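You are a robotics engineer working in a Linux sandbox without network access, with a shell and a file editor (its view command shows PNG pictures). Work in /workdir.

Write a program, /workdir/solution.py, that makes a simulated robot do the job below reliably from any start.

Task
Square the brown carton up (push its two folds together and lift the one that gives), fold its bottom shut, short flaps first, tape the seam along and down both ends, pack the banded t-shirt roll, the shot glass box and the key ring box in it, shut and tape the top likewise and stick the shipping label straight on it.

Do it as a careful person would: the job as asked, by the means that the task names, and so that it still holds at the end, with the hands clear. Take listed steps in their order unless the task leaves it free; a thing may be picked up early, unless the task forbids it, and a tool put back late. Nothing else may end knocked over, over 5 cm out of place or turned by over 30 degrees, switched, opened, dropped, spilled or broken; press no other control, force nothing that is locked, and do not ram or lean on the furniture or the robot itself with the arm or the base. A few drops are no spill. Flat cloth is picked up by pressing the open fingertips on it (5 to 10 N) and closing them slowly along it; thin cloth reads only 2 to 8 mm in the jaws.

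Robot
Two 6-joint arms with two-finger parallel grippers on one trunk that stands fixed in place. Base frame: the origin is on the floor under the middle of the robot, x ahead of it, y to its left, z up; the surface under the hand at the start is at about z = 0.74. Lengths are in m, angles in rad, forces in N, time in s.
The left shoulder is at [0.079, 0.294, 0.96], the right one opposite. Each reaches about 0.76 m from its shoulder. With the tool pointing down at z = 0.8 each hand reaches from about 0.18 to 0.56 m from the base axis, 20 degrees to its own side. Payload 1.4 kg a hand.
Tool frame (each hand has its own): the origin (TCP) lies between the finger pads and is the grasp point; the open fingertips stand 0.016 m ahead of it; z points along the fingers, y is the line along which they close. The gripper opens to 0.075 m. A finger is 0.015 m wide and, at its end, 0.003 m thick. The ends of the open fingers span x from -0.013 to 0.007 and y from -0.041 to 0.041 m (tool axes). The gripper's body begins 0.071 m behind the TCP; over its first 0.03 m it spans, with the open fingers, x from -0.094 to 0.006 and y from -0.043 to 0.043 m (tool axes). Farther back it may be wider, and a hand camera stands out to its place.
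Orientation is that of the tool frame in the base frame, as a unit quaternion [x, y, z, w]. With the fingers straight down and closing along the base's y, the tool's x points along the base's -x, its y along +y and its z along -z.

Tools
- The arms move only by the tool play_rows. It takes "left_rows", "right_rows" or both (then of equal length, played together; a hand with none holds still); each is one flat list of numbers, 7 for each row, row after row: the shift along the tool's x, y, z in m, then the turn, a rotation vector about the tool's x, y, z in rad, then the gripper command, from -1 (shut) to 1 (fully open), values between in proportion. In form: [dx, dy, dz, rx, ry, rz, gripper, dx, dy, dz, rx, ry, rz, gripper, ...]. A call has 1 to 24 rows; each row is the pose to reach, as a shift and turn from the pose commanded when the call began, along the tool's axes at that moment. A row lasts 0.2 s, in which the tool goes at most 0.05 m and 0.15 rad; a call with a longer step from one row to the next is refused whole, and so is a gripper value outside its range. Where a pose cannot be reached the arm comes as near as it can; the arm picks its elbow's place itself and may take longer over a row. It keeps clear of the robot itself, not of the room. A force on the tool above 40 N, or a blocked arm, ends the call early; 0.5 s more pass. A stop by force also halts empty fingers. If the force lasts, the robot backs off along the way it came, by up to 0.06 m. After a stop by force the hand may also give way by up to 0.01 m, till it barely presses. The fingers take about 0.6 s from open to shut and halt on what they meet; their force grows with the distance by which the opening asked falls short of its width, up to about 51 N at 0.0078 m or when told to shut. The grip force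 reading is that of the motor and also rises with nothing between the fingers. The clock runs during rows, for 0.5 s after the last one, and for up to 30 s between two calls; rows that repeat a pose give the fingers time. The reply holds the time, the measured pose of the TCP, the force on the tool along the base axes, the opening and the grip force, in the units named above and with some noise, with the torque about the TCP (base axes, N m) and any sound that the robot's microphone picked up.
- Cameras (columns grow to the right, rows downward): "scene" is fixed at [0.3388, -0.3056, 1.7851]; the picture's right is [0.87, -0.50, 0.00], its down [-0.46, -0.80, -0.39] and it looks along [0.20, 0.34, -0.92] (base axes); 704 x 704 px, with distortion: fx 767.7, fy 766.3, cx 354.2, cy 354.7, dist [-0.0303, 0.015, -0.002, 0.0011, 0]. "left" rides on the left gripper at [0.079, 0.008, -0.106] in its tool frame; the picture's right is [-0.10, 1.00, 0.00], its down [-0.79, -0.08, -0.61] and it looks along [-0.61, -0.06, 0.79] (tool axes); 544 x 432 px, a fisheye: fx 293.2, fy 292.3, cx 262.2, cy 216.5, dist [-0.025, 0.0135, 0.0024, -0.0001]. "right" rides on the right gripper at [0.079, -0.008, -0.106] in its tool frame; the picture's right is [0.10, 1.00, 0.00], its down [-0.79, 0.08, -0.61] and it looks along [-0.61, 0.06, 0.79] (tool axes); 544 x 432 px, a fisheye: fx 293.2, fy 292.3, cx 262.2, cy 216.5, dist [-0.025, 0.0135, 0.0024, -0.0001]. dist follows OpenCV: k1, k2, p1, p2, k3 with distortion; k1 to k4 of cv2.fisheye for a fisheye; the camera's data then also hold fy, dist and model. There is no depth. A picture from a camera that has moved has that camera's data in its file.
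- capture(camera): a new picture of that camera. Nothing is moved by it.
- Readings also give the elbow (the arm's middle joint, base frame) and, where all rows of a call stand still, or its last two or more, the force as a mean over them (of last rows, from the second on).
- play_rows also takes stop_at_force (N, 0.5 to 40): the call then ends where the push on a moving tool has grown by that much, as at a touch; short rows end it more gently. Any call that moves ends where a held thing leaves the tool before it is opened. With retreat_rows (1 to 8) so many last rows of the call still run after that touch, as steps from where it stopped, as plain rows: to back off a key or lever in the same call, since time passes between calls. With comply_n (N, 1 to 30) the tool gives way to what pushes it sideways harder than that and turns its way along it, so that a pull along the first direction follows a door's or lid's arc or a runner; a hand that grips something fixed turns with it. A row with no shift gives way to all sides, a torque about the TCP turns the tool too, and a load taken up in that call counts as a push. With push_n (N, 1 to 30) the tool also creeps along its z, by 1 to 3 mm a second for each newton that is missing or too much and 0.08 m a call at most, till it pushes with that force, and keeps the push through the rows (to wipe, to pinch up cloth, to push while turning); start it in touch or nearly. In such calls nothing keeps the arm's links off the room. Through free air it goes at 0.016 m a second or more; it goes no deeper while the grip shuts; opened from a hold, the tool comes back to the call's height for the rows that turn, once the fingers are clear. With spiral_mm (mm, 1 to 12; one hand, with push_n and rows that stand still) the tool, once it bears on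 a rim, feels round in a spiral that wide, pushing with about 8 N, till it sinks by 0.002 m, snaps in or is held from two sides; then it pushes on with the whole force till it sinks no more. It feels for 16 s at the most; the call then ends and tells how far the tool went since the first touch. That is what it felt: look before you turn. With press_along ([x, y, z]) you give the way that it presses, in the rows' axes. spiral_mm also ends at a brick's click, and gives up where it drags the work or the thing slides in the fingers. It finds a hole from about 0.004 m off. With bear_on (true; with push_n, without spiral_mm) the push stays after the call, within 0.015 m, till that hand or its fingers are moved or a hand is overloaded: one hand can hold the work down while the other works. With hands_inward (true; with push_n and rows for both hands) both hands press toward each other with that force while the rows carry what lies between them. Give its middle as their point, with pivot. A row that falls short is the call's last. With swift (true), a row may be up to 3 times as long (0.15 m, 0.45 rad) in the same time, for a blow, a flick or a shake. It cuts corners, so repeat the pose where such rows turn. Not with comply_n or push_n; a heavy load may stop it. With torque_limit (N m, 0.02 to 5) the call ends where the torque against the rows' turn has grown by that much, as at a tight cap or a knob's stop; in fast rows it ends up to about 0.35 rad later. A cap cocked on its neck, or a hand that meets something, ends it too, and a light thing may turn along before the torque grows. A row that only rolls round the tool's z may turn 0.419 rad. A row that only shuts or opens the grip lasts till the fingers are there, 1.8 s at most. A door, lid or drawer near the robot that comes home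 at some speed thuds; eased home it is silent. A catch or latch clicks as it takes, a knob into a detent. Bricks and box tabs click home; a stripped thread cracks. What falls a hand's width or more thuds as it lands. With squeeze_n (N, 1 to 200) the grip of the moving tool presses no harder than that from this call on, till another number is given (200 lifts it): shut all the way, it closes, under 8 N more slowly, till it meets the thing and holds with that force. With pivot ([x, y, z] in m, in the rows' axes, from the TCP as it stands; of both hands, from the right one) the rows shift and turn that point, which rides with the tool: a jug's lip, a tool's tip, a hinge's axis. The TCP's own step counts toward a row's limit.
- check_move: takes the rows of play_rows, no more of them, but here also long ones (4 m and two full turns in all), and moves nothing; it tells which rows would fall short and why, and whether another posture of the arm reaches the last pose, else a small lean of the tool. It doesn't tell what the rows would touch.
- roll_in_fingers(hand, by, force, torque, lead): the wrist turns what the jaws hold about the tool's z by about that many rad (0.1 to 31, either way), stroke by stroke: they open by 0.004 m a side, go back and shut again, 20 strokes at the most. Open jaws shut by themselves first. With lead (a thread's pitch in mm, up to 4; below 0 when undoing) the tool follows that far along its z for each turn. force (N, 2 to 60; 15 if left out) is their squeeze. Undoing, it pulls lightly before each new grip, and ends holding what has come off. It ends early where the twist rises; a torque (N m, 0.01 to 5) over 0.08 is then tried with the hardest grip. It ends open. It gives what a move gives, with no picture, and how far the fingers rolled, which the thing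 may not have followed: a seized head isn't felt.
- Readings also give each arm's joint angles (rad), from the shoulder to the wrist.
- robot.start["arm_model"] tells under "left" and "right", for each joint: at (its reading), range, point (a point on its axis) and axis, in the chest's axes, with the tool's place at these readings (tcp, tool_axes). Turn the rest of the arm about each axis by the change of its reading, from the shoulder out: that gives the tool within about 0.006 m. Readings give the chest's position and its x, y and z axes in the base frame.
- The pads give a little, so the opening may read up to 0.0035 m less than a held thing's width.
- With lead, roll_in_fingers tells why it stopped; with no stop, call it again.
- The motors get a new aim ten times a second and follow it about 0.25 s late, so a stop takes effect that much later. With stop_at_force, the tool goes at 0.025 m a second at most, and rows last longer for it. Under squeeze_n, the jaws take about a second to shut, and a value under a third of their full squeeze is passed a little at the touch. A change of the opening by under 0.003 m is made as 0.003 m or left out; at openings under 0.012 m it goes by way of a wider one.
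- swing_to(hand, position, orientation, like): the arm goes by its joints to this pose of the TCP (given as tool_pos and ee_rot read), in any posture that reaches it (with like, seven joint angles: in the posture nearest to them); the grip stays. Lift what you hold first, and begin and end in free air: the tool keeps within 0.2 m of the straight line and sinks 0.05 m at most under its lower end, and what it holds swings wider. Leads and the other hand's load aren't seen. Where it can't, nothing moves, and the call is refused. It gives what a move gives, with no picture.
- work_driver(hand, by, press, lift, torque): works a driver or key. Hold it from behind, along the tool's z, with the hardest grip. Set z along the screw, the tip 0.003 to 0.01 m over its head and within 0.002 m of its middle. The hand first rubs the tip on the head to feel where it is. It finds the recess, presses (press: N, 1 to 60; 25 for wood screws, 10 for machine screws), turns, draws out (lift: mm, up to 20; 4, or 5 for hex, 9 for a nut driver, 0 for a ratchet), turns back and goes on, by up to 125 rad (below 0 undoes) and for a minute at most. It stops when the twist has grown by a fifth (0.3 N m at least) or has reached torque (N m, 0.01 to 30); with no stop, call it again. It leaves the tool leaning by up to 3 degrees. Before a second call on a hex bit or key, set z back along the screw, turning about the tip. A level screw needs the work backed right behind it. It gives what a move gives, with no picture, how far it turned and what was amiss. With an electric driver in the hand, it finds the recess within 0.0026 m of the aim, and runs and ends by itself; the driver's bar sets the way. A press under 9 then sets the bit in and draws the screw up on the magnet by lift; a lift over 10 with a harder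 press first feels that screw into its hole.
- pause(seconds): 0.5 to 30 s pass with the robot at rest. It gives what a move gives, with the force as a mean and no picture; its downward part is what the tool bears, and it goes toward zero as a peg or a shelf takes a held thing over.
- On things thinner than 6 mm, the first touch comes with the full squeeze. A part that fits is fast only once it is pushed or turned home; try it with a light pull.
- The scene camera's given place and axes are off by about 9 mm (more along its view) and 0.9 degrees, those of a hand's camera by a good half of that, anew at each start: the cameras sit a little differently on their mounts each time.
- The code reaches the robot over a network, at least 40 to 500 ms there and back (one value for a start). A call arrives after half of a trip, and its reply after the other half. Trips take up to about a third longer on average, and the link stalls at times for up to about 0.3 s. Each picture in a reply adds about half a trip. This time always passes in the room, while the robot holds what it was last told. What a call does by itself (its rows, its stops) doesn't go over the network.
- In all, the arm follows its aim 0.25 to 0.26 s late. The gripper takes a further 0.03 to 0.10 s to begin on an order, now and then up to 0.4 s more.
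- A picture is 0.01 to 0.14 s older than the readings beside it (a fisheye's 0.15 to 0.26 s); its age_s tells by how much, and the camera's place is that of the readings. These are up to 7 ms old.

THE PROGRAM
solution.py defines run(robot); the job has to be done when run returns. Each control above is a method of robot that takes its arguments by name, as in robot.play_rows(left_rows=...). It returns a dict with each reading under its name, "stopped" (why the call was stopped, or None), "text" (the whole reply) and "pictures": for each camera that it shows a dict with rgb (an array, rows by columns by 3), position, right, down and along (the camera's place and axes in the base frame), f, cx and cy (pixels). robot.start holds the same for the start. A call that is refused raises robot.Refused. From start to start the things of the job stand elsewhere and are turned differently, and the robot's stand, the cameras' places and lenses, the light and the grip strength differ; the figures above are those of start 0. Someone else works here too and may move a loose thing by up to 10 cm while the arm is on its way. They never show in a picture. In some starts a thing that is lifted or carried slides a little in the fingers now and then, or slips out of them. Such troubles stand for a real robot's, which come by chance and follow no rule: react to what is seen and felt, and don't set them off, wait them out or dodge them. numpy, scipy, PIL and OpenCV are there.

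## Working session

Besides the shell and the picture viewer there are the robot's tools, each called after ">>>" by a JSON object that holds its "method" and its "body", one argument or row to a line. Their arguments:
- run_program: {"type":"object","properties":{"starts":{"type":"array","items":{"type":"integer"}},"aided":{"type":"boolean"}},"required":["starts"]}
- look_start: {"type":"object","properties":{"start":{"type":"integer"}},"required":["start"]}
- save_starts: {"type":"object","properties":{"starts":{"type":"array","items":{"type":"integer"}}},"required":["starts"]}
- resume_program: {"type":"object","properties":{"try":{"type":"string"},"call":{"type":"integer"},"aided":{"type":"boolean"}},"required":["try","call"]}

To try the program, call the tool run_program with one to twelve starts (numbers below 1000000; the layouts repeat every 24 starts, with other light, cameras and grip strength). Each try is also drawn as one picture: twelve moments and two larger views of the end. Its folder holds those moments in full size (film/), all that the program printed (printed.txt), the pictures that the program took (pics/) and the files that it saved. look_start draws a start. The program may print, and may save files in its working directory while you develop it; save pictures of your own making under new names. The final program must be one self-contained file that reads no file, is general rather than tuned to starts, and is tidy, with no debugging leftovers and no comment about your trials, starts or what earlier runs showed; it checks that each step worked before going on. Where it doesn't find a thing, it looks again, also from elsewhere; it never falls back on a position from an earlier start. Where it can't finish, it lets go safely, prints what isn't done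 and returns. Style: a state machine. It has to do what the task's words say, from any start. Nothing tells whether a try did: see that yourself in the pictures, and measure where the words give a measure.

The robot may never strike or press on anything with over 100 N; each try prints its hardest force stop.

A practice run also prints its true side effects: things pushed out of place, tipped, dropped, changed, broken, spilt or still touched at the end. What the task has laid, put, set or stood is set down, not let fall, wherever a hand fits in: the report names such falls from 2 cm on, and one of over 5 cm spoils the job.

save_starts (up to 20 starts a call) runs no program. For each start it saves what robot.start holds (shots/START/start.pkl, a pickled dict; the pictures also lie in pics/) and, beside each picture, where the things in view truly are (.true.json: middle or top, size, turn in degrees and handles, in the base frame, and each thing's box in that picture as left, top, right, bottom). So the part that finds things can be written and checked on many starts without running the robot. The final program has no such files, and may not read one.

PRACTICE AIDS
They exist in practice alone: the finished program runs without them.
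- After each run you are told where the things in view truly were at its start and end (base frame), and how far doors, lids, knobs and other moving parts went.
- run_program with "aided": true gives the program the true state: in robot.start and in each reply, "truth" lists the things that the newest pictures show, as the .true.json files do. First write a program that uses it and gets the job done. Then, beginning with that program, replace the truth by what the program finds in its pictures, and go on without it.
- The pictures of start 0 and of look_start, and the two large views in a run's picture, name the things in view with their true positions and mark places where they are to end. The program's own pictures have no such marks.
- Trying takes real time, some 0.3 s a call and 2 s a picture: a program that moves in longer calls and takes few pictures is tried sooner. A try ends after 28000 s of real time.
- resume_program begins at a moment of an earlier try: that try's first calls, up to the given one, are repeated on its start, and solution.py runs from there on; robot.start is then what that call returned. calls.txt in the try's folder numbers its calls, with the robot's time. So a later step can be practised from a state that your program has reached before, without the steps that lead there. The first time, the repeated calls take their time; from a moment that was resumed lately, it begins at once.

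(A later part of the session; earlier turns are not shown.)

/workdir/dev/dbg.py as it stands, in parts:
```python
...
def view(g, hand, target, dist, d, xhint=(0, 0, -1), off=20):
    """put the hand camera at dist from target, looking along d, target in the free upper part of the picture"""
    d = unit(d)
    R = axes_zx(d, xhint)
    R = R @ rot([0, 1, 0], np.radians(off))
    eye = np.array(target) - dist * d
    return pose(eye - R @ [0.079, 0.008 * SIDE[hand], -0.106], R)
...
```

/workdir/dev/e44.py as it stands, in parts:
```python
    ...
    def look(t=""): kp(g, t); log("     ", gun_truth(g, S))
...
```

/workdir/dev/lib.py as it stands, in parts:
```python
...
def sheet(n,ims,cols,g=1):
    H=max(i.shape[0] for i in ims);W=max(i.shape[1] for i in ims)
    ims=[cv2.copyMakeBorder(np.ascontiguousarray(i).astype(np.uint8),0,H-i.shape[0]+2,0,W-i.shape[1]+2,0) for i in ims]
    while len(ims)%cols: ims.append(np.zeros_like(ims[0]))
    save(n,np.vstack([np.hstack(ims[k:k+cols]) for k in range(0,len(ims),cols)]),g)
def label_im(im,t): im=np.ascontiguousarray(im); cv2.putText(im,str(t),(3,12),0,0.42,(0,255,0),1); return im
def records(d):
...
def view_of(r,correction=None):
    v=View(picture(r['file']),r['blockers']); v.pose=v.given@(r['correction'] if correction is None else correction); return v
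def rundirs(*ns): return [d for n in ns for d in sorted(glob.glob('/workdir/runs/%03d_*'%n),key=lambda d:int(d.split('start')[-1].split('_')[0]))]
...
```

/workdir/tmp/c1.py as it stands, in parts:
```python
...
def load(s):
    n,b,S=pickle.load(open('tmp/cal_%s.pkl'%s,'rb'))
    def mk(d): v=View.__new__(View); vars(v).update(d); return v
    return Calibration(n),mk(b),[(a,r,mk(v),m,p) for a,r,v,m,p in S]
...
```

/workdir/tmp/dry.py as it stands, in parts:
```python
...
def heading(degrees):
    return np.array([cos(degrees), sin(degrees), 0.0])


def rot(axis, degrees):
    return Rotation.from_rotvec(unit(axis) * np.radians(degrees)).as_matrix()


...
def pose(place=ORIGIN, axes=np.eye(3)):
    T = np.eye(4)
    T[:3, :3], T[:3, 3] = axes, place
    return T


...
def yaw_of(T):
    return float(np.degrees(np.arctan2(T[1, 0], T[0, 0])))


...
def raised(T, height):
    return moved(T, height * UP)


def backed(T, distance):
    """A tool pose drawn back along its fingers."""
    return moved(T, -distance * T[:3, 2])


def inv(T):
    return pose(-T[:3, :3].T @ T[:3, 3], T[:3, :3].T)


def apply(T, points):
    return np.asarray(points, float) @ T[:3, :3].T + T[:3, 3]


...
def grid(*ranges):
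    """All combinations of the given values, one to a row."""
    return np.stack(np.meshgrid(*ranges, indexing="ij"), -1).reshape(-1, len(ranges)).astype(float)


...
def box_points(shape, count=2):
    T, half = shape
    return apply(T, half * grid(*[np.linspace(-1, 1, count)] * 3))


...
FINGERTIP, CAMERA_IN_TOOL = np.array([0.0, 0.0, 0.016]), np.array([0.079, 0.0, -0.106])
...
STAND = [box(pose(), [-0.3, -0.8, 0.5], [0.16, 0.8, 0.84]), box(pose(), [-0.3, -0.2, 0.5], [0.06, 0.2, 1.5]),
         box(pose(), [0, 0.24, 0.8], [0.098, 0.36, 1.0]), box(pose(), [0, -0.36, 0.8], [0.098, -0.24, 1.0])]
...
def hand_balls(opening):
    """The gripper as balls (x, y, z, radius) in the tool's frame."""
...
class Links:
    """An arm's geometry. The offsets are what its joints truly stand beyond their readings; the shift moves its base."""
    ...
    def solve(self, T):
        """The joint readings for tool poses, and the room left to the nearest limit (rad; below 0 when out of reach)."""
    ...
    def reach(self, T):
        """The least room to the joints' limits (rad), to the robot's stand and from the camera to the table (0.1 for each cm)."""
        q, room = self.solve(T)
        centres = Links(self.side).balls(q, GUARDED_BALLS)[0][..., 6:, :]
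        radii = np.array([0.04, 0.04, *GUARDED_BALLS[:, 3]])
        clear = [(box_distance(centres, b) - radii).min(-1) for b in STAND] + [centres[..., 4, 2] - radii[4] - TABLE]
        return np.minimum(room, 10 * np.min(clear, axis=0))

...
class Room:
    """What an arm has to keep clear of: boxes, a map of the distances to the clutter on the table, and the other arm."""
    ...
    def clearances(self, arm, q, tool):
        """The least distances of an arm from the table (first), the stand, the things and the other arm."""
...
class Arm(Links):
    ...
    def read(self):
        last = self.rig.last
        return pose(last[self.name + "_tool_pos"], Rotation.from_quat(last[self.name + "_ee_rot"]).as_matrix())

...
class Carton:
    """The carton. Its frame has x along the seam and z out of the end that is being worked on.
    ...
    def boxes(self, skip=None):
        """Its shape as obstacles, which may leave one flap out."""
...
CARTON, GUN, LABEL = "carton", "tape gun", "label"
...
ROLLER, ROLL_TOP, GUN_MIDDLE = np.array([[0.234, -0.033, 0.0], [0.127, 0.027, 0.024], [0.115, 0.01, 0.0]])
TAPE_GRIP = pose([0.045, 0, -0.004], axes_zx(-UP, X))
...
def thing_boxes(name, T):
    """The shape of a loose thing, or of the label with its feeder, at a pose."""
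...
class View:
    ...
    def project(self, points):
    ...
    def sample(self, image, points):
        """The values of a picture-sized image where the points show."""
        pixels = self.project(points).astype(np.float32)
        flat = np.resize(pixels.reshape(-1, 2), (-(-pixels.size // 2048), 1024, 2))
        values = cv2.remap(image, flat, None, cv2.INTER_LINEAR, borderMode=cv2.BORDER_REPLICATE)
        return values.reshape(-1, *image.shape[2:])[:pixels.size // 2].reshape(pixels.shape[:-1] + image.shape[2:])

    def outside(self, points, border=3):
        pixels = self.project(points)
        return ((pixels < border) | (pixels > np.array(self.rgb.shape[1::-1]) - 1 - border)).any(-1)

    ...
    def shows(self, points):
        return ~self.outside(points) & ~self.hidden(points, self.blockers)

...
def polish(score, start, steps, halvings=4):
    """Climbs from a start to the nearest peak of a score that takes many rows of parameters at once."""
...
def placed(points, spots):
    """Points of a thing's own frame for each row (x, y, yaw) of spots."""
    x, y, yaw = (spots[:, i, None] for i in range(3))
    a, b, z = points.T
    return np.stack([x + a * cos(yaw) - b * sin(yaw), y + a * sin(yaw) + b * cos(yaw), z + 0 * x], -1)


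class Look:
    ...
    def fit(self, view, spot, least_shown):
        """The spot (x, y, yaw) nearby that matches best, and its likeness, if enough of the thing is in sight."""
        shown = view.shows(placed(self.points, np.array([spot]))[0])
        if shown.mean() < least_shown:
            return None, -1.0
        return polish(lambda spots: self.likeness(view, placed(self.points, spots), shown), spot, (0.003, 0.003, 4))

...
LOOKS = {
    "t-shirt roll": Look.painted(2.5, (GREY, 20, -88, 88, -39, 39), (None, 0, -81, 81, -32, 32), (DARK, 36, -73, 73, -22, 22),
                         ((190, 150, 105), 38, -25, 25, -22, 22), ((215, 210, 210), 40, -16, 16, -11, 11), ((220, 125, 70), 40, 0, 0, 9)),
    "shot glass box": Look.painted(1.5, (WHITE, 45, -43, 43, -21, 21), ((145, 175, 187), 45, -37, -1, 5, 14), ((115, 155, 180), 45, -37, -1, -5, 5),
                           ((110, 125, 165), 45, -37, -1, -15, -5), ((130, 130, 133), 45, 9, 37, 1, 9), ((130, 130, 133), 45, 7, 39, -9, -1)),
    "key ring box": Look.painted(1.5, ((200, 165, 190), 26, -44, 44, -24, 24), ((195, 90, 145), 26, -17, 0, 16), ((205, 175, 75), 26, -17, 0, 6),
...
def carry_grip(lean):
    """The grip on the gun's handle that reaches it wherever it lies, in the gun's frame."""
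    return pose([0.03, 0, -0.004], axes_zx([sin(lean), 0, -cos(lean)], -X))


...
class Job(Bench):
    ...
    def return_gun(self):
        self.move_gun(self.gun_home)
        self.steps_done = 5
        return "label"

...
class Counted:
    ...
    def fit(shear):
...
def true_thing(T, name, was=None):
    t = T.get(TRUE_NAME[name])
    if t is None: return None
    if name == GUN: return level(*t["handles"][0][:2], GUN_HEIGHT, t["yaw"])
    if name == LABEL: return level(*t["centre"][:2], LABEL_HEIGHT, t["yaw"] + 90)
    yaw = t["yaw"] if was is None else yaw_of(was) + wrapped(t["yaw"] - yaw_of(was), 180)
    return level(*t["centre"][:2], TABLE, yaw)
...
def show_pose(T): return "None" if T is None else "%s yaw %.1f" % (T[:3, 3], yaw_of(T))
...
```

```bash
cd /workdir; python3 - <<'E'
exec(open('dev/lib.py').read())
d=rundirs(86)[1]
Rs=records(d)
R={r['n']:r for r in Rs if r['kind']=='view'}
ims=[]
for n in (507,):
    r=R[n]; v=view_of(r); im=v.rgb.copy()
    P=r['places'][GUN]; Tt=true_thing(r['T'],GUN)
    print(P[:3,3],yaw_of(P),Tt[:3,3],yaw_of(Tt), r['T']['red tape gun'])
    for T,c in ((P,(0,255,0)),(Tt,(0,255,255))):
        for b in thing_boxes(GUN,T)[:1]:
            for p in v.project(box_points(b,2)): cv2.circle(im,tuple(int(x) for x in p),2,c,-1)
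    for s in (1,-1):
        p=v.project(apply(r['at']['left'],FINGERTIP+s*0.03*Y)); cv2.circle(im,tuple(int(x) for x in p),3,(255,0,255),-1)
    ims.append(im[::-1,::-1])
v=view_of(R[508]); ims.append(v.rgb[0:432,100:644])
v=view_of(R[510]); ims.append(v.rgb[0:432,100:644])
sheet('a',ims,3,0.8)
E
grep -n "calib\|spot" runs/086_start3/log.txt | head; sed -n '/== tape #4/,/== return/p' runs/086_start3/log.txt | cut -c1-150 | tail -8
```

```text
[0.547 0.25  0.769] 68.75 [0.549 0.247 0.769] 69.0 {'name': 'red tape gun', 'centre': [0.566, 0.34, 0.769], 'size': [0.307, 0.125, 0.058], 'yaw': 69.0, 'tilt': 0, 'foot_top_z': [0.74, 0.798], 'handles': [[0.549, 0.247, 0.769]]}
1:== calibrate #0 t=0
8:calibration 12 94 [2.164 5.147] [array([-0.2,  0.6,  0.1, -0.5, -0.6, -0.1]), array([-0.2,  0.4, -0.3, -2.3, -0.1, -3. ])]
16:spot tape gun [ 0.55   0.255 70.   ] 0.02 0.23
20:spot t-shirt roll [0.3 0.3 0. ] 0.04 0.34
30:spot shot glass box [  0.26  -0.34 -15.  ] 0.027 0.26
34:spot key ring box [   0.34   -0.42 -165.  ] 0.035 0.22
   >> #493 heard: rip
  check down #494 c [0.429 0.02  0.792] yaw 25.1 up 1.00 shear -0 flaps [90. 90. 90. 90.] true roller [122.  -4. -49.]
roller [116.603 -49.288] 13
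   >> #495 heard: snap
sounds Counter({'rip': 13, 'snap': 1})
  #503 scene find_carton c [0.428 0.021 0.793] yaw 25.1 up 1.00 shear -0 flaps [90. 90. 90. 90.] | off [-1.7  0.8  0.9] -0.1 shear 0 flaps [ 0. -0.  0
taped 1.0
== return_gun #503 t=1121
```

View /workdir/tmp/a.png

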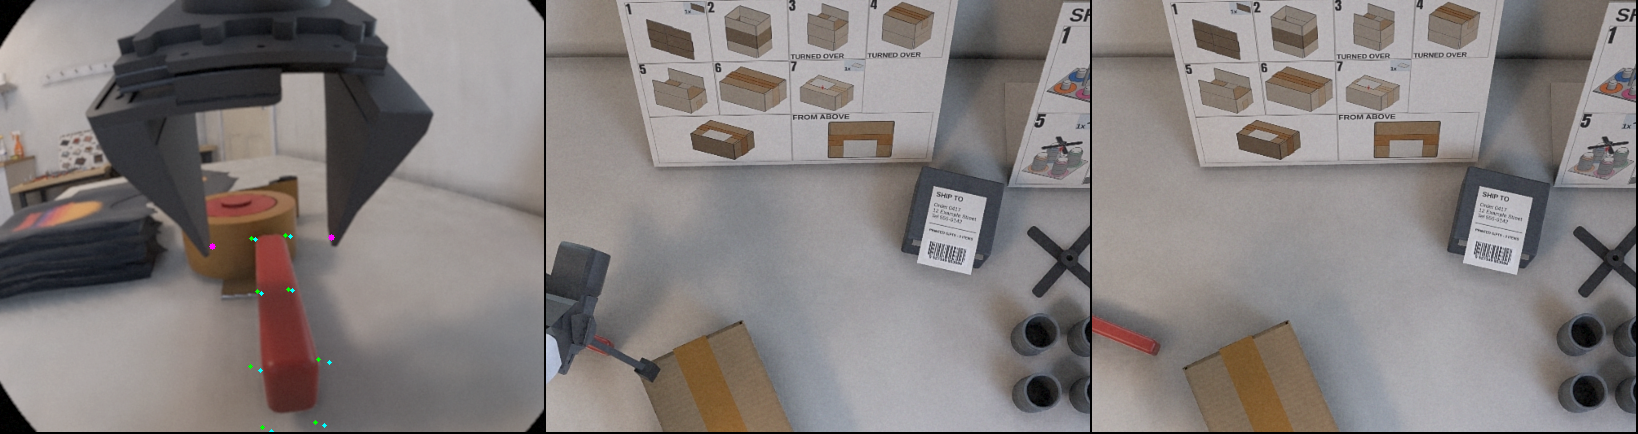

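```bash
cd /workdir; cat >> dev/lib.py <<'E'
def load_ck(run,start,n):
    f=glob.glob('/workdir/runs/%03d_start%d/ck_%04d_*.pkl'%(run,start,n))[0]; d=pickle.load(open(f,'rb')); j=d['job']
    for k,v in j.items():
        if isinstance(v,tuple) and v and isinstance(v[0],str) and v[0]=='carton': j[k]=Carton(*v[1:])
    j['clutter']=j['clutter'].astype(float)
    j['arms']=[Links(a['side'],a['offsets'],a['base']-np.array([0.06,0.3*a['side'],0.96])) for a in d['arms']]
    return j
E
cat > tmp/g.py <<'E'
exec(open('/workdir/dev/lib.py').read())
for st in (0,3,7,8,9):
    n=int(glob.glob(f'runs/086_start{st}/ck_*return_gun.pkl')[0].split('ck_')[1][:4])
    j=load_ck(86,st,n); arm=j['arms'][0]; home=j['gun_home']; stand=j['gun_stand']
    room=Room(j['carton'].boxes(),j['clutter'])
    print(st,show_pose(home),show_pose(stand))
    for P in (home,stand):
        out=[]
        for lean in range(0,61,10):
            G=P@carry_grip(lean); ps=np.array([G,backed(G,0.065),raised(G,0.06)])
            c=room.clearances(arm,arm.solve(ps)[0],hand_balls(0.03))[:,1+len(STAND):].min()
            out.append('%2d: r%5.2f c%4.0f'%(lean,arm.reach(ps).min(),1000*c))
        print('   ',' | '.join(out))
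E
python3 tmp/g.py
```

```text
0 [0.607 0.337 0.769] yaw -6.5 [0.52  0.27  0.769] yaw 70.0
     0: r-1.15 c 115 | 10: r-0.65 c 108 | 20: r-0.15 c 109 | 30: r 0.35 c 101 | 40: r 0.23 c  94 | 50: r-0.01 c  90 | 60: r-0.25 c  90
     0: r 0.36 c  60 | 10: r 0.49 c  39 | 20: r 0.59 c  25 | 30: r 0.47 c   4 | 40: r 0.23 c -22 | 50: r-0.01 c -30 | 60: r-0.25 c -34
3 [0.634 0.242 0.769] yaw 7.2 [0.55  0.255 0.769] yaw 70.0
     0: r-1.48 c  80 | 10: r-0.99 c  70 | 20: r-0.50 c  67 | 30: r 0.00 c  61 | 40: r 0.24 c  54 | 50: r-0.00 c  54 | 60: r-0.25 c  51
     0: r 0.10 c  49 | 10: r 0.27 c  27 | 20: r 0.41 c  12 | 30: r 0.46 c  -1 | 40: r 0.23 c -32 | 50: r-0.00 c -43 | 60: r-0.24 c -46
7 [0.466 0.236 0.769] yaw 3.7 [0.535 0.27  0.769] yaw 80.0
     0: r 0.50 c  61 | 10: r 0.81 c  58 | 20: r 0.67 c  57 | 30: r 0.47 c  59 | 40: r 0.26 c  61 | 50: r 0.03 c  61 | 60: r-0.19 c  63
     0: r 0.48 c  61 | 10: r 0.54 c  40 | 20: r 0.57 c  24 | 30: r 0.52 c   3 | 40: r 0.29 c -22 | 50: r 0.04 c -29 | 60: r-0.21 c -32
8 [0.546 0.33  0.769] yaw 4.8 [0.52  0.27  0.769] yaw 80.0
     0: r-0.58 c 131 | 10: r-0.08 c 132 | 20: r 0.42 c 125 | 30: r 0.48 c 126 | 40: r 0.23 c 124 | 50: r-0.03 c 120 | 60: r-0.29 c 108
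     0: r 0.31 c  59 | 10: r 0.38 c  38 | 20: r 0.42 c  22 | 30: r 0.42 c  -1 | 40: r 0.26 c -32 | 50: r 0.01 c -40 | 60: r-0.24 c -43
9 [0.55  0.257 0.769] yaw 1.8 [0.52  0.27  0.769] yaw 70.0
     0: r-0.47 c  97 | 10: r 0.02 c  89 | 20: r 0.53 c  92 | 30: r 0.47 c  87 | 40: r 0.24 c  76 | 50: r 0.00 c  69 | 60: r-0.24 c  64
     0: r 0.37 c  56 | 10: r 0.50 c  35 | 20: r 0.60 c  20 | 30: r 0.50 c   3 | 40: r 0.26 c -24 | 50: r 0.02 c -32 | 60: r-0.23 c -36
```

```bash
cd /workdir; sed -n '/== tape #266/,$p' runs/086_start5/log.txt | cut -c1-170 | head -70; python3 - <<'E'
exec(open('dev/lib.py').read())
d=rundirs(86)[2]
Rs=[r for r in records(d) if r['kind']=='gun_grip']
print([r['n'] for r in Rs])
ims=[]
for r in Rs[:8]:
    v=view_of(r); im=v.rgb.copy(); G=r['args'][0]@inv(TAPE_GRIP)
    for p in v.project(apply(G,ROLL_TOP+0.0535*np.array([heading(a) for a in range(0,360,12)]))): cv2.circle(im,tuple(int(x) for x in p),1,(0,255,0),-1)
    ims.append(label_im(cv2.resize(im[::-1,::-1],None,fx=0.7,fy=0.7,interpolation=cv2.INTER_AREA),r['n']))
sheet('a',ims,4,0.8)
E
```

```text
== tape #266 t=648
  #268 left still_there tape gun 0.89 [ 3.  -1.5  0.5]
  #274 gun_grip: roller off [-0.8 -0.7 -1.3]
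top -0.0038
  #278 gun_grip: roller off [-0.5 -0.6 -2.3]
   >> #279 heard: rip
  check wall #280 c [0.428 0.01  0.866] yaw 23.5 up 1.00 shear 0 flaps [90. 90. 90. 90.] true roller [-119.    4.  -48.]
roller [-112.496  -48.897] 1
   >> #281 heard: rip
  edge [  0.    -15.586]
  edge [ -1.265 -10.111]
  edge [-1.221 -8.465]
  edge [-1.33  -6.711]
  edge [-1.634 -3.758]
  edge [-0.862 -1.454]
  edge [-0.587  0.503]
   >> #288 heard: rip
  edge [25.236 17.585]
   >> #289 heard: rip
  check top #290 c [0.428 0.01  0.866] yaw 23.6 up 1.00 shear 0 flaps [90. 90. 90. 90.] true roller [-68.  -1.  13.]
roller [-63.762   7.805] 4
  #293 gun_grip: roller off [-0.2  0.  -1.6]
   >> #294 heard: rip, rip
   >> #295 heard: rip, rip
  check mid #296 c [0.428 0.009 0.866] yaw 23.6 up 1.00 shear 0 flaps [90. 90. 90. 90.] true roller [55. -2. 12.]
roller [56.58  7.07] 8
** TROUBLE tape #299 the tape gun does not sit in the hand as it should ['tape:1918', 'check_grip:1866', 'gun_grip:2196']
   >> #306 heard: snap
== close #310 t=737
  #311 scene find_carton c [0.427 0.01  0.865] yaw 23.2 up 1.00 shear 0 flaps [90. 90. 90. 90.] | off [-0.   0.3 -1. ] -0.3 shear -0 flaps [ 0. -0.  0.  1.] (0.1s)
  #312 scene find_carton c [0.427 0.01  0.865] yaw 23.2 up 1.00 shear 0 flaps [90. 90. 90. 90.] | off [-0.   0.3 -1. ] -0.3 shear -0 flaps [ 0. -0.  0. -0.] (0.1s)
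== shut_long #312 t=737
  #314 scene find_thing tape gun [0.476 0.289 0.769] yaw 78.2 | off [-2.4  3.7  0. ] -0.8 (0.5s)
  #315 scene find_carton c [0.427 0.01  0.865] yaw 23.2 up 1.00 shear 1 flaps [90. 90. 90. 90.] | off [-0.1  0.3 -1. ] -0.4 shear 0 flaps [ 0.  0.  0. -0.] (0.1s)
  check shut #321 c [0.433 0.001 0.866] yaw 23.5 up 1.00 shear 0 flaps [90. 90. 90. 90.] 
  #325 scene find_carton c [0.427 0.003 0.865] yaw 23.4 up 1.00 shear 5 flaps [90. 90. 90. 90.] | off [-4.6 -1.8 -1.2] -0.3 shear 5 flaps [ 0. -0.  0. -0.] (1.0s)
  #326 scene find_carton c [0.427 0.004 0.865] yaw 23.4 up 1.00 shear 5 flaps [90. 90. 90. 90.] | off [-4.6 -1.7 -1.2] -0.3 shear 5 flaps [ 0. -0.  0. -0.] (0.9s)
== tape #326 t=771
  #328 left still_there tape gun 0.88 [3.4 0.6 0.2]
  #334 gun_grip: roller off [ 1.9 -0.8 -1.4]
top -0.0015
  #338 gun_grip: roller off [ 1.7  0.3 -1.8]
   >> #339 heard: rip
  check wall #340 c [0.434 0.007 0.866] yaw 23.5 up 1.00 shear 0 flaps [90. 90. 90. 90.] true roller [-120.    6.  -48.]
roller [-106.706  -46.062] 1
   >> #341 heard: rip
  edge [  0.    -13.483]
  edge [ -0.909 -11.149]
  edge [-1.241 -9.103]
  edge [-1.188 -6.093]
  edge [-1.069 -2.891]
  edge [-1.174 -1.12 ]
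  edge [0.571 4.282]
   >> #348 heard: rip
  edge [27.41  17.722]
   >> #349 heard: rip, rip
  check top #350 c [0.434 0.007 0.866] yaw 23.5 up 1.00 shear 0 flaps [90. 90. 90. 90.] true roller [-67.  -1.  12.]
roller [-58.231   9.832] 5
  #353 gun_grip: roller off [ 1.4 -0.3 -1.5]
   >> #354 heard: rip, rip, rip
   >> #355 heard: rip, rip
  check mid #356 c [0.434 0.007 0.866] yaw 23.5 up 1.00 shear 0 flaps [90. 90. 90. 90.] true roller [49.  0. 12.]
roller [57.053  9.096] 10
** TROUBLE tape #359 the tape gun does not sit in the hand as it should ['tape:1918', 'check_grip:1866', 'gun_grip:2196']
   >> #366 heard: snap
== close #370 t=861
  #371 scene find_carton c [0.434 0.008 0.865] yaw 23.1 up 1.00 shear -0 flaps [90. 90. 90. 90.] | off [-0.3 -0.3 -1. ] -0.3 shear -0 flaps [ 0. -0.  0. -0.] (0.1s)
  #372 scene find_carton c [0.434 0.008 0.865] yaw 23.1 up 1.00 shear -0 flaps [90. 90. 90. 90.] | off [-0.4 -0.3 -1. ] -0.3 shear -0 flaps [ 0. -0.  0.  0.] (0.1s)
== shut_long #372 t=861
  #374 scene find_thing tape gun [0.472 0.289 0.769] yaw 78.0 | off [-2.6  3.6  0. ] -1.0 (0.4s)
[274, 278, 293, 299, 334, 338, 353, 359, 394, 398, 413, 419, 454, 458, 473, 479]
```

View /workdir/tmp/a.png

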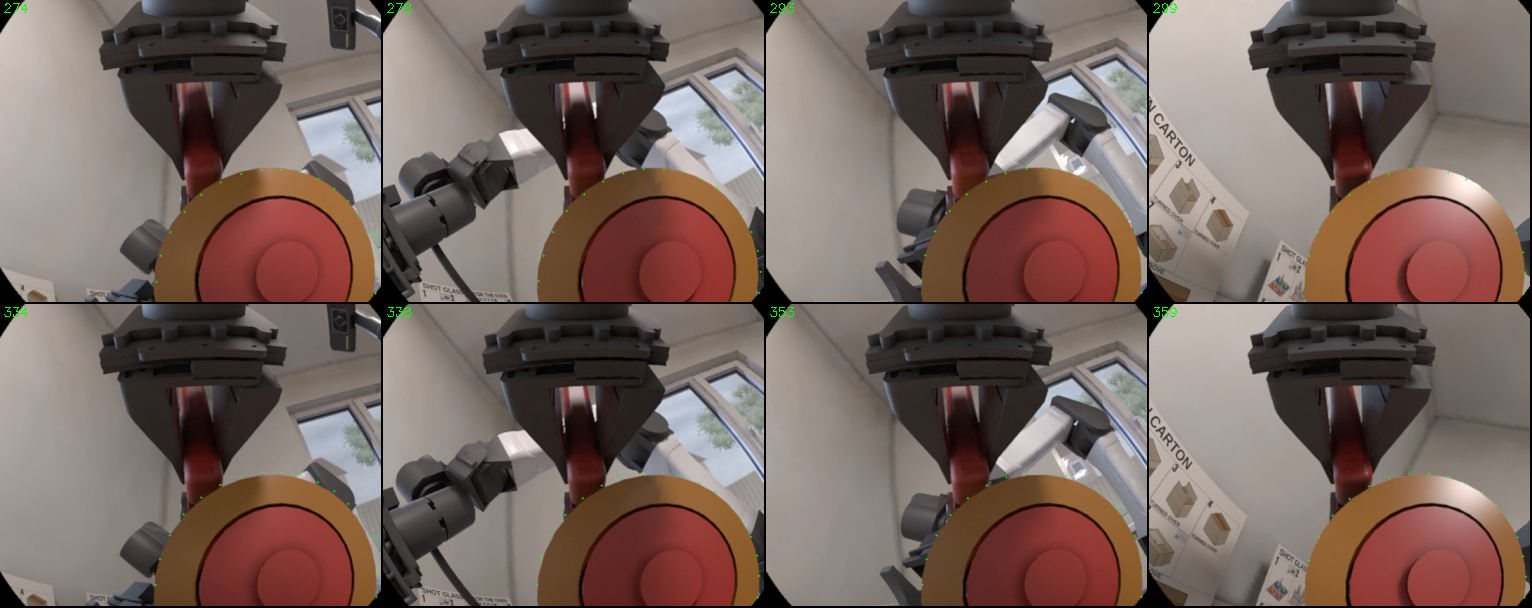

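```bash
cd /workdir; cat > tmp/gg.py <<'E'
exec(open('/workdir/dev/lib.py').read())
def gg(view, tool, mode):
    gun, ring = tool @ inv(TAPE_GRIP), np.array([heading(a) for a in range(0, 360, 6)])
    def slip(x, y, turn):
        return pose(TAPE_GRIP[:3, 3] + [x, y, 0], rot(Y, turn)) @ pose(-TAPE_GRIP[:3, 3])
    def contrast(slips, width):
        circles = ROLL_TOP + ring[:, None] * np.array([[0.0535 - width], [0.0535 + width]])
        points = np.array([apply(gun @ slip(*numbers), circles) for numbers in slips])
        t, shown = view.sample(view.tones, points), ~view.outside(points, 12).any(-1)
        d=t[...,0,:]-t[...,1,:]
        if mode==0: c=np.clip(d[...,2], -0.3, 0.8)
        else: c=np.clip(np.abs(d[...,0])+d[...,2], -0.3, 0.6)
        return (c * shown).sum(-1) / (shown.sum(-1) + 3)
    slips = grid(np.linspace(-0.018, 0.018, 13), (-0.002, 0.001), range(-15, 16, 3))
    best = slips[np.argmax(contrast(slips, 0.002))]; sc=[]
    for width in (0.001, 0.0005, 0.00025):
        best, score = polish(lambda tries: contrast(tries, width), best, (width, width, 1000 * width), 3); sc.append(score)
    g=inv(slip(*best)) @ TAPE_GRIP
    return (1000 * (apply(TAPE_GRIP @ inv(g), ROLLER) - ROLLER)).round(1), np.round(sc,2)
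for d in rundirs(86):
    for r in [r for r in records(d) if r['kind']=='gun_grip'][:8]:
        v=view_of(r); print(d[-7:],r['n'],*gg(v,r['args'][0],0),' | ',*gg(v,r['args'][0],1))
E
python3 tmp/gg.py
```

```text
_start0 225 [0.8 1.  4.5] [0.69 0.54 0.29]  |  [0.5 1.1 4. ] [0.54 0.54 0.46]
_start0 229 [0.3 1.3 3.8] [0.7  0.66 0.38]  |  [-0.2  1.3  2.3] [0.54 0.54 0.53]
_start0 244 [0.1 1.  3.7] [0.66 0.62 0.36]  |  [-0.4  1.1  1.8] [0.53 0.52 0.5 ]
_start0 250 [0.3 1.2 2.4] [0.58 0.47 0.32]  |  [0.1 1.4 1.6] [0.54 0.49 0.39]
_start0 428 [ 0.6  0.3 -8. ] [0.69 0.57 0.33]  |  [ 0.5  0.2 -7.9] [0.54 0.54 0.5 ]
_start0 432 [ 0.6  0.2 -8.2] [0.71 0.63 0.35]  |  [ 0.5  0.1 -7.3] [0.54 0.54 0.5 ]
_start0 447 [ 0.6  0.5 -7.3] [0.7  0.62 0.34]  |  [ 0.1  0.8 -7.7] [0.54 0.54 0.51]
_start0 453 [ 0.   0.9 -8.4] [0.6  0.48 0.33]  |  [ 0.   0.8 -7.8] [0.54 0.49 0.4 ]
_start3 266 [ 2.2 -0.9 -3.9] [0.7  0.58 0.32]  |  [ 2.1 -1.1 -3.5] [0.55 0.55 0.44]
_start3 270 [ 2.4 -0.8 -4.6] [0.71 0.6  0.34]  |  [ 2.4 -0.8 -4. ] [0.55 0.55 0.5 ]
_start3 284 [ 1.9 -0.7 -3.9] [0.7  0.59 0.32]  |  [ 1.7 -0.6 -3.5] [0.55 0.55 0.49]
_start3 290 [ 2.8 -0.6 -2.7] [0.63 0.49 0.32]  |  [ 2.  -0.8 -3.7] [0.55 0.5  0.38]
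_start3 458 [ 2.8 -1.6 -6.9] [0.69 0.57 0.32]  |  [ 2.6 -1.7 -6.6] [0.55 0.53 0.45]
_start3 462 [ 2.8 -0.6 -7.7] [0.72 0.64 0.37]  |  [ 2.7 -0.7 -6.7] [0.55 0.55 0.5 ]
_start3 476 [ 2.6 -1.1 -7.5] [0.69 0.6  0.33]  |  [ 2.3 -0.8 -7.8] [0.55 0.54 0.48]
_start3 482 [ 2.8 -1.  -7.4] [0.64 0.5  0.32]  |  [ 2.5 -1.1 -7.1] [0.54 0.5  0.38]
_start5 274 [-0.8 -0.7 -1.3] [0.68 0.55 0.3 ]  |  [-1.  -0.8 -1.2] [0.55 0.54 0.44]
_start5 278 [-0.5 -0.6 -2.3] [0.68 0.63 0.36]  |  [-0.6 -0.8 -1.2] [0.55 0.54 0.5 ]
_start5 293 [-0.2  0.  -1.6] [0.66 0.57 0.31]  |  [-0.3 -0.1 -1.3] [0.54 0.52 0.47]
_start5 299 [-0.8  0.3 -1.1] [0.51 0.38 0.24]  |  [-1.1  0.1 -0.8] [0.51 0.45 0.36]
_start5 334 [ 1.9 -0.8 -1.4] [0.68 0.58 0.32]  |  [ 1.6 -0.9 -1.6] [0.55 0.55 0.45]
_start5 338 [ 1.7  0.3 -1.8] [0.68 0.63 0.36]  |  [ 1.7  0.  -0.4] [0.55 0.54 0.5 ]
_start5 353 [ 1.4 -0.3 -1.5] [0.66 0.6  0.33]  |  [ 1.3 -0.4 -1.3] [0.54 0.53 0.47]
_start5 359 [ 1.2  0.1 -0.8] [0.51 0.39 0.24]  |  [ 0.9  0.  -0.4] [0.51 0.44 0.36]
_start7 257 [ 1.  -1.3 -4.3] [0.71 0.57 0.31]  |  [ 0.8 -1.3 -4. ] [0.55 0.55 0.42]
_start7 296 [ 1.7 -1.7 -5.8] [0.71 0.58 0.32]  |  [ 1.4 -1.7 -5.7] [0.55 0.55 0.44]
_start7 300 [ 1.1 -0.5 -6.9] [0.71 0.58 0.32]  |  [ 1.1 -0.5 -6. ] [0.55 0.55 0.47]
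_start7 316 [ 1.6 -1.7 -5.1] [0.71 0.6  0.32]  |  [ 1.2 -1.3 -5.4] [0.55 0.55 0.49]
_start7 322 [ 0.7 -0.9 -6.2] [0.62 0.48 0.28]  |  [ 0.9 -1.  -5.8] [0.55 0.49 0.37]
_start7 492 [ 0.  -1.1 -6.8] [0.7  0.57 0.31]  |  [ 0.1 -1.2 -6.1] [0.55 0.55 0.44]
_start7 496 [-0.1 -1.2 -7.3] [0.71 0.56 0.31]  |  [-0.  -1.2 -6.2] [0.55 0.55 0.45]
_start7 511 [ 0.4 -1.1 -5.8] [0.71 0.57 0.3 ]  |  [ 0.2 -0.8 -5.8] [0.55 0.55 0.48]
_start8 233 [ 2.  -1.4 -0.2] [0.7  0.51 0.28]  |  [ 1.6 -1.3 -0.1] [0.55 0.55 0.39]
_start8 237 [ 2.4 -1.3 -0.4] [0.69 0.54 0.29]  |  [ 2.1 -1.4 -0.4] [0.55 0.55 0.46]
_start8 252 [ 2.3 -0.9 -0.2] [0.7  0.55 0.29]  |  [ 1.8 -0.8 -1. ] [0.55 0.55 0.46]
_start8 258 [ 1.1  0.  -0.4] [0.58 0.44 0.28]  |  [ 1.1 -0.3  0.8] [0.54 0.46 0.35]
_start8 426 [ 2.5 -1.1 -1.9] [0.68 0.48 0.26]  |  [ 2.3 -1.2 -1.5] [0.55 0.54 0.39]
_start8 430 [ 2.6 -1.  -1. ] [0.7  0.57 0.31]  |  [ 2.6 -1.1  0. ] [0.55 0.55 0.46]
_start8 444 [ 2.6 -1.  -1.6] [0.68 0.49 0.26]  |  [ 2.  -0.9 -2.5] [0.55 0.54 0.44]
_start8 450 [ 1.4 -0.3 -2.1] [0.59 0.43 0.28]  |  [ 1.2 -0.6 -1.6] [0.53 0.46 0.36]
_start9 253 [  6.8   1.3 -10.4] [0.69 0.61 0.35]  |  [  6.8   1.3 -10. ] [0.54 0.53 0.49]
_start9 257 [  6.7   0.2 -10.3] [0.64 0.61 0.36]  |  [ 6.9  0.  -9.5] [0.53 0.52 0.48]
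_start9 272 [ 7.   0.7 -8.9] [0.67 0.62 0.37]  |  [ 6.6  0.8 -9.6] [0.53 0.53 0.49]
_start9 278 [  6.7   0.3 -11.2] [0.56 0.47 0.32]  |  [ 7.   0.  -9.9] [0.52 0.47 0.38]
_start9 444 [ 1.6  0.3 -5.3] [0.69 0.58 0.33]  |  [ 1.7  0.2 -4.4] [0.54 0.53 0.46]
_start9 448 [ 2.2  0.8 -3.1] [0.71 0.64 0.37]  |  [ 1.6  0.5 -4.3] [0.54 0.54 0.49]
_start9 462 [ 1.2  0.7 -4.8] [0.68 0.63 0.36]  |  [ 0.7  0.8 -6. ] [0.54 0.53 0.48]
_start9 468 [ 1.9  0.7 -5.2] [0.54 0.44 0.3 ]  |  [ 1.7  0.6 -5.1] [0.52 0.46 0.36]
```

```bash
cd /workdir; grep -l "left the tool" runs/0[78]*/log.txt; grep -h -B3 -A3 "left the tool" runs/0[78]*/log.txt | cut -c1-170 | head -30; cat > tmp/gv.py <<'E'
exec(open('/workdir/dev/lib.py').read())
ims=[]
for d in rundirs(86):
    Rs=records(d); last=None
    for r in Rs:
        if r['kind']=='still_there': last=r
        elif r['kind']=='view' and last and r['camera']!='scene' and r['n']-last['n'] in range(2,9) and r['opening'][r['camera']]<0.057 and not r['held'][r['camera']]:
            name,place=last['args']; v=view_of(r); look=LOOKS[name]
            spot=np.array([*place[:2,3],yaw_of(place)])
            shown=v.shows(placed(look.points,spot[None])[0])
            sp,l=look.fit(v,spot,0.1)
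            alt=[look.fit(v,spot+np.r_[dx*heading(spot[2])[:2],0],0.1) for dx in (-0.035,0.035)]
            print(d[-7:],r['n'],name,'shown %.2f'%shown.mean(),'%.2f'%l,None if sp is None else ((sp-spot)*[1000,1000,1]).round(1),[round(a[1],2) for a in alt])
            if len(ims)<12 and d[-1] in '35': ims.append(label_im(cv2.resize(v.rgb[::-1,::-1],None,fx=0.5,fy=0.5,interpolation=cv2.INTER_AREA),r['n']))
            last=None
sheet('a',ims,6,0.8)
E
python3 tmp/gv.py
```

```text
runs/077_start14/log.txt
runs/084_start12/log.txt
  #138 scene find_thing tape gun [0.629 0.329 0.769] yaw 5.3 (0.4s)
  #140 left still_there tape gun 0.46 [-39.2   0.9  -1. ]
  #141 scene still_there tape gun 0.95 [0.2 0.  0. ]
   >> #145 stopped in row 5 (left hand): the held thing left the tool; the commanded pose is now the measured one
** TROUBLE fetch_gun #145 stopped in row 5 (left hand): the held thing left the tool; the commanded pose is now the measured one ['fetch_gun:1445', 'move_gun:1441', 'set_
  check trouble #146 c [0.365 0.063 0.866] yaw 72.4 up 1.00 shear 9 flaps [ 0.  0. -0. -2.] 
== END fetch_gun #146 t=331
--
== park #72 t=136
  #73 scene find_thing shot glass box [ 0.686 -0.099  0.74 ] yaw 156.0 | off [-4.4 -0.7  0. ] -1.0 (0.3s)
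  #75 right still_there shot glass box 0.7 [ 1.7  1.5 -0.2]
   >> #78 stopped in row 3 (right hand): the held thing left the tool; the commanded pose is now the measured one
** TROUBLE park #78 stopped in row 3 (right hand): the held thing left the tool; the commanded pose is now the measured one ['park:1300', 'pick_up:1053', 'move:403']
== park #84 t=154
  #86 scene find_thing shot glass box [ 0.686 -0.095  0.74 ] yaw 155.5 | off [-4.6  0.1  0. ] -1.5 (0.3s)
  #88 right still_there shot glass box 0.71 [ 2.1  1.1 -0.5]
_start0 68 shot glass box shown 0.90 0.60 [ 2.1 -0.6  0.5] [0.57, 0.09]
_start0 80 key ring box shown 0.89 0.76 [ 0.9 -1.5  0.2] [0.76, 0.14]
_start0 129 tape gun shown 0.36 0.67 [-19.9   4.7  -1. ] [0.58, 0.65]
_start0 222 tape gun shown 0.42 0.67 [ 3.  -0.9  2. ] [0.42, 0.73]
_start0 292 t-shirt roll shown 0.82 0.81 [3.  0.2 0.2] [0.79, 0.46]
_start0 332 key ring box shown 0.86 0.68 [ 1.9 -1.7 -1.8] [0.78, 0.14]
_start0 425 tape gun shown 0.44 0.64 [ 0.2 -1.3  0. ] [0.45, 0.67]
_start0 481 tape gun shown 0.39 0.73 [ -5.8 -12.4   0.2] [0.6, 0.8]
_start3 67 t-shirt roll shown 0.83 0.82 [ 0.9 -1.3  0. ] [0.75, 0.81]
_start3 95 shot glass box shown 0.84 0.44 [-2.2  3.4  0.5] [0.43, 0.44]
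_start3 107 key ring box shown 0.86 0.79 [2.4 0.9 0. ] [0.74, 0.25]
_start3 173 tape gun shown 0.41 0.41 [-32.4  -3.4  -2. ] [0.38, 0.51]
_start3 263 tape gun shown 0.44 0.64 [3.4 1.3 0. ] [0.46, 0.74]
_start3 332 t-shirt roll shown 0.82 0.84 [0.6 0.  0.5] [0.79, 0.83]
_start3 347 shot glass box shown 0.82 0.39 [1.3 1.9 0. ] [0.38, 0.38]
_start3 361 key ring box shown 0.86 0.82 [-0.6  1.3  1.5] [0.19, 0.18]
_start3 455 tape gun shown 0.45 0.64 [4.5 1.1 0.8] [0.47, 0.68]
_start5 67 t-shirt roll shown 0.83 0.80 [-0.4  0.2 -1.5] [0.76, 0.79]
_start5 79 shot glass box shown 0.83 0.57 [ 1.5 -3.  -6. ] [0.49, 0.09]
_start5 91 key ring box shown 0.89 0.81 [0.9 1.1 1. ] [0.81, 0.19]
_start5 180 tape gun shown 0.39 0.69 [-32.2  -0.6  -1.8] [0.56, 0.81]
_start5 271 tape gun shown 0.46 0.67 [ 1.3 -0.6  0.5] [0.43, 0.79]
_start5 331 tape gun shown 0.46 0.66 [2.6 0.9 0.2] [0.41, 0.79]
_start5 391 tape gun shown 0.47 0.65 [3.  0.9 0.5] [0.42, 0.79]
_start5 451 tape gun shown 0.46 0.65 [1.7 0.9 0. ] [0.41, 0.79]
_start7 67 t-shirt roll shown 0.83 0.77 [ 1.1 -1.7  0. ] [0.76, 0.46]
_start7 80 shot glass box shown 0.83 0.52 [ 0.8 -0.2  0. ] [0.49, 0.53]
_start7 103 key ring box shown 0.88 0.90 [0.8 1.5 0.2] [0.21, 0.17]
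_start7 159 tape gun shown 0.37 0.76 [-2.1  2.2  1. ] [0.59, 0.98]
_start7 254 tape gun shown 0.49 0.71 [2.2 0.9 0. ] [0.52, 0.74]
_start7 293 tape gun shown 0.49 0.71 [2.2 0.7 0. ] [0.52, 0.75]
_start7 364 t-shirt roll shown 0.82 0.79 [-0.2  1.7  0.2] [0.75, 0.78]
_start7 379 shot glass box shown 0.81 0.32 [ 1.9  0.2 -0.8] [0.31, 0.3]
_start7 393 key ring box shown 0.86 0.63 [0.  1.1 0. ] [0.64, 0.18]
_start7 489 tape gun shown 0.49 0.71 [2.6 0.4 0. ] [0.53, 0.65]
_start7 545 tape gun shown 0.38 0.80 [ -1.7 -10.9   1. ] [0.58, 0.86]
_start8 69 shot glass box shown 0.79 0.59 [-6.9 -0.6  0.8] [0.53, 0.59]
_start8 82 key ring box shown 0.89 0.74 [-1.1 -0.8 -0.8] [0.7, 0.17]
_start8 139 tape gun shown 0.43 0.55 [-5.8 -0.4  3.5] [0.58, 0.66]
_start8 230 tape gun shown 0.48 0.71 [3.6 0.9 0.8] [0.51, 0.76]
_start8 300 t-shirt roll shown 0.82 0.84 [ 2.8 -1.1 -0.5] [0.84, 0.78]
_start8 315 shot glass box shown 0.81 0.43 [1.3 0.  0. ] [0.44, 0.43]
_start8 329 key ring box shown 0.86 0.77 [0.6 1.1 1. ] [0.27, 0.18]
_start8 423 tape gun shown 0.48 0.72 [4.7 0.2 1. ] [0.5, 0.73]
_start8 479 tape gun shown 0.40 0.73 [-0.4 -8.2  3. ] [0.62, 0.83]
_start9 69 shot glass box shown 0.84 0.49 [ 0.4 -0.2  1. ] [0.46, 0.11]
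_start9 81 key ring box shown 0.87 0.84 [-0.9 -0.6 -1.8] [0.81, 0.19]
_start9 150 tape gun shown 0.37 0.73 [-46.1   1.5  -4.8] [0.61, 0.85]
_start9 250 tape gun shown 0.45 0.60 [ 5.8 -0.6  2.2] [0.41, 0.73]
_start9 319 t-shirt roll shown 0.82 0.79 [-0.4 -0.4  0.5] [0.74, 0.78]
_start9 333 shot glass box shown 0.80 0.42 [ 0.9 -0.6  0.8] [0.34, 0.16]
_start9 347 key ring box shown 0.86 0.76 [0.7 0.  0.8] [0.33, 0.24]
_start9 441 tape gun shown 0.45 0.58 [2.2 0.  0. ] [0.41, 0.58]
_start9 496 tape gun shown 0.37 0.71 [-2.8 -6.6  3.2] [0.61, 0.77]
```

View /workdir/tmp/a.png

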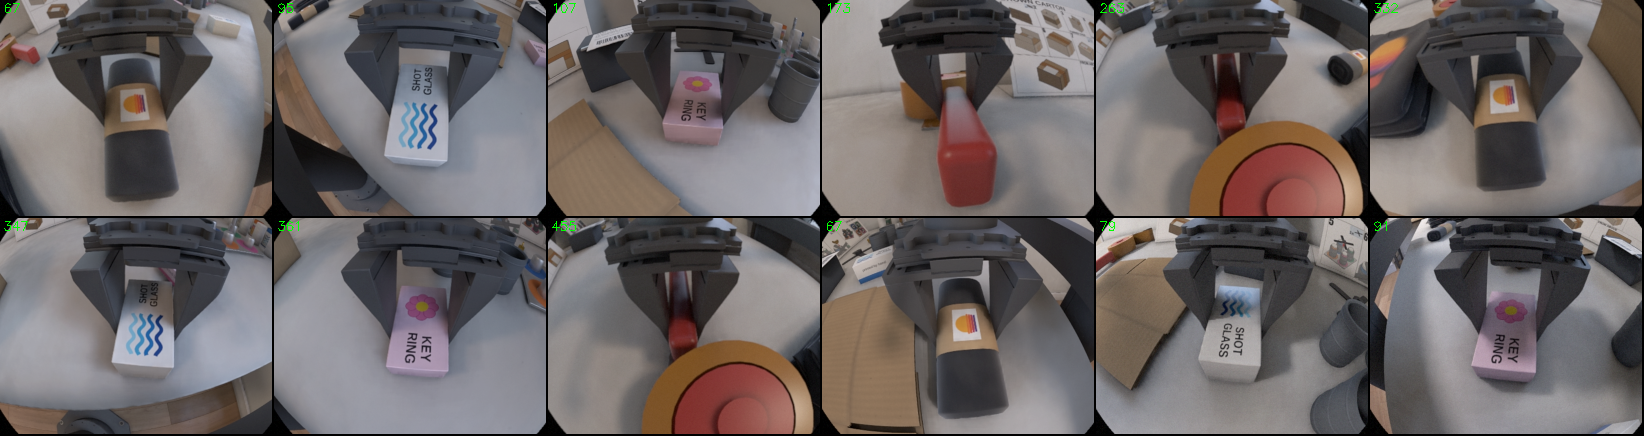

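```bash
cd /workdir; cat > tmp/gv.py <<'E'
exec(open('/workdir/dev/lib.py').read())
import copy
def soft(v,s):
    w=copy.copy(v); w.tones=cv2.GaussianBlur(v.tones,(0,0),s); return w
res={}
for d in rundirs(86):
    Rs=records(d); last=None
    for r in Rs:
        kind=None
        if r['kind']=='still_there' and r['camera']!='scene': last=r; kind='above'
        elif r['kind']=='view' and last and r['camera']!='scene' and r['n']-last['n'] in range(2,9) and r['opening'][r['camera']]<0.057 and not r['held'][r['camera']]: kind='grasp'
        if not kind: continue
        name,place=last['args']; v=view_of(r); look=LOOKS[name]
        if kind=='grasp': last=None
        if name==GUN: continue
        spot=np.array([*place[:2,3],yaw_of(place)]); out=[]
        for s in (0.1,2.5,4,6):
            w=soft(v,s); fits=[look.fit(w,spot+np.r_[dx*heading(spot[2])[:2],0],0.3) for dx in (0,-0.06,-0.04,-0.02,0.02,0.04,0.06)]
            sp,l=max(fits,key=lambda f:f[1]); far=max([f[1] for f in fits if f[0] is not None and np.linalg.norm(f[0][:2]-spot[:2])>0.012] or [0])
            out.append((l,1000*np.linalg.norm(sp[:2]-spot[:2]),far))
        res.setdefault((name,kind),[]).append(out)
for k,v in res.items():
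    v=np.array(v); print(k,len(v),'min l',v[...,0].min(0).round(2),'max off',v[...,1].max(0).round(1),'max far',v[...,2].max(0).round(2))
E
python3 tmp/gv.py
```

```text
('shot glass box', 'above') 12 min l [0.58 0.67 0.61 0.52] max off [3.5 5.1 6.2 7.5] max far [0.47 0.63 0.68 0.7 ]
('shot glass box', 'grasp') 10 min l [0.32 0.37 0.42 0.44] max off [146.   93.1  93.1  97.6] max far [0.55 0.56 0.57 0.59]
('key ring box', 'above') 12 min l [0.88 0.88 0.81 0.68] max off [2.1 2.  2.1 2.1] max far [0.85 0.85 0.82 0.75]
('key ring box', 'grasp') 11 min l [0.64 0.63 0.6  0.6 ] max off [16.9 20.8 24.5 28.1] max far [0.77 0.78 0.78 0.76]
('t-shirt roll', 'above') 8 min l [0.85 0.86 0.85 0.83] max off [3.7 3.6 3.5 3.5] max far [0.54 0.6  0.6  0.59]
('t-shirt roll', 'grasp') 8 min l [0.77 0.76 0.75 0.73] max off [3.  2.8 2.8 2.5] max far [0.59 0.6  0.6  0.6 ]
```

```bash
cd /workdir; grep -H "^label " runs/086_start[789]/log.txt; grep -h "== " runs/086_start8/log.txt | tr '\n' ';'; cat runs/086_start8/printed.txt | tail -5; ls runs/086_start8
```

```text
runs/086_start7/log.txt:label 25 [0, -1]
runs/086_start7/log.txt:label print [-1.813 -1.   ] -1.625 0.413
runs/086_start7/log.txt:label print [ 4.187 -1.   ] -1.1875 0.4572
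runs/086_start7/log.txt:label print [ 8.25 -0.5 ] 1.0 0.7542
runs/086_start8/log.txt:label 25 [10, -1]
runs/086_start8/log.txt:label print [-3.125 -0.25 ] -0.5 0.7048
runs/086_start8/log.txt:label print [10.875 -0.25 ] 0.75 0.7433
runs/086_start9/log.txt:label 25 [20, -1]
runs/086_start9/log.txt:label print [ 3.812 -2.   ] 0.0 0.7124
runs/086_start9/log.txt:label print [10.125  0.75 ] -0.0625 0.7623
== calibrate #0 t=0;== survey #54 t=92;== park #61 t=114;== park #63 t=117;== park #75 t=140;== park #88 t=168;== place_flat #88 t=168;== prise #97 t=187;== square_up #111 t=219;== stand_up #121 t=243;== fetch_gun #132 t=274;== close #145 t=299;== fold_short #147 t=299;== latch #175 t=380;== shut_long #196 t=426;== tape #225 t=488;== turn_over #279 t=585;== pack #291 t=613;== pack #306 t=648;== pack #321 t=678;== pack #335 t=706;== close #335 t=706;== fold_short #338 t=709;== latch #367 t=780;== shut_long #388 t=823;== tape #418 t=889;== return_gun #472 t=982;== label #485 t=1006;== inspect #508 t=1058;== END None #519 t=1114;calls.txt
ck_0000_calibrate.pkl
ck_0054_survey.pkl
ck_0061_park.pkl
ck_0063_park.pkl
ck_0075_park.pkl
ck_0088_park.pkl
ck_0088_place_flat.pkl
ck_0097_prise.pkl
ck_0111_square_up.pkl
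ck_0121_stand_up.pkl
ck_0132_fetch_gun.pkl
ck_0145_close.pkl
ck_0147_fold_short.pkl
ck_0175_latch.pkl
ck_0196_shut_long.pkl
ck_0225_tape.pkl
ck_0279_turn_over.pkl
ck_0291_pack.pkl
ck_0306_pack.pkl
ck_0321_pack.pkl
ck_0335_close.pkl
ck_0335_pack.pkl
ck_0338_fold_short.pkl
ck_0367_latch.pkl
ck_0388_shut_long.pkl
ck_0418_tape.pkl
ck_0472_return_gun.pkl
ck_0485_label.pkl
ck_0508_inspect.pkl
film
film.png
log.txt
moves.txt
pics
printed.txt
solution.py
views.pkl
```

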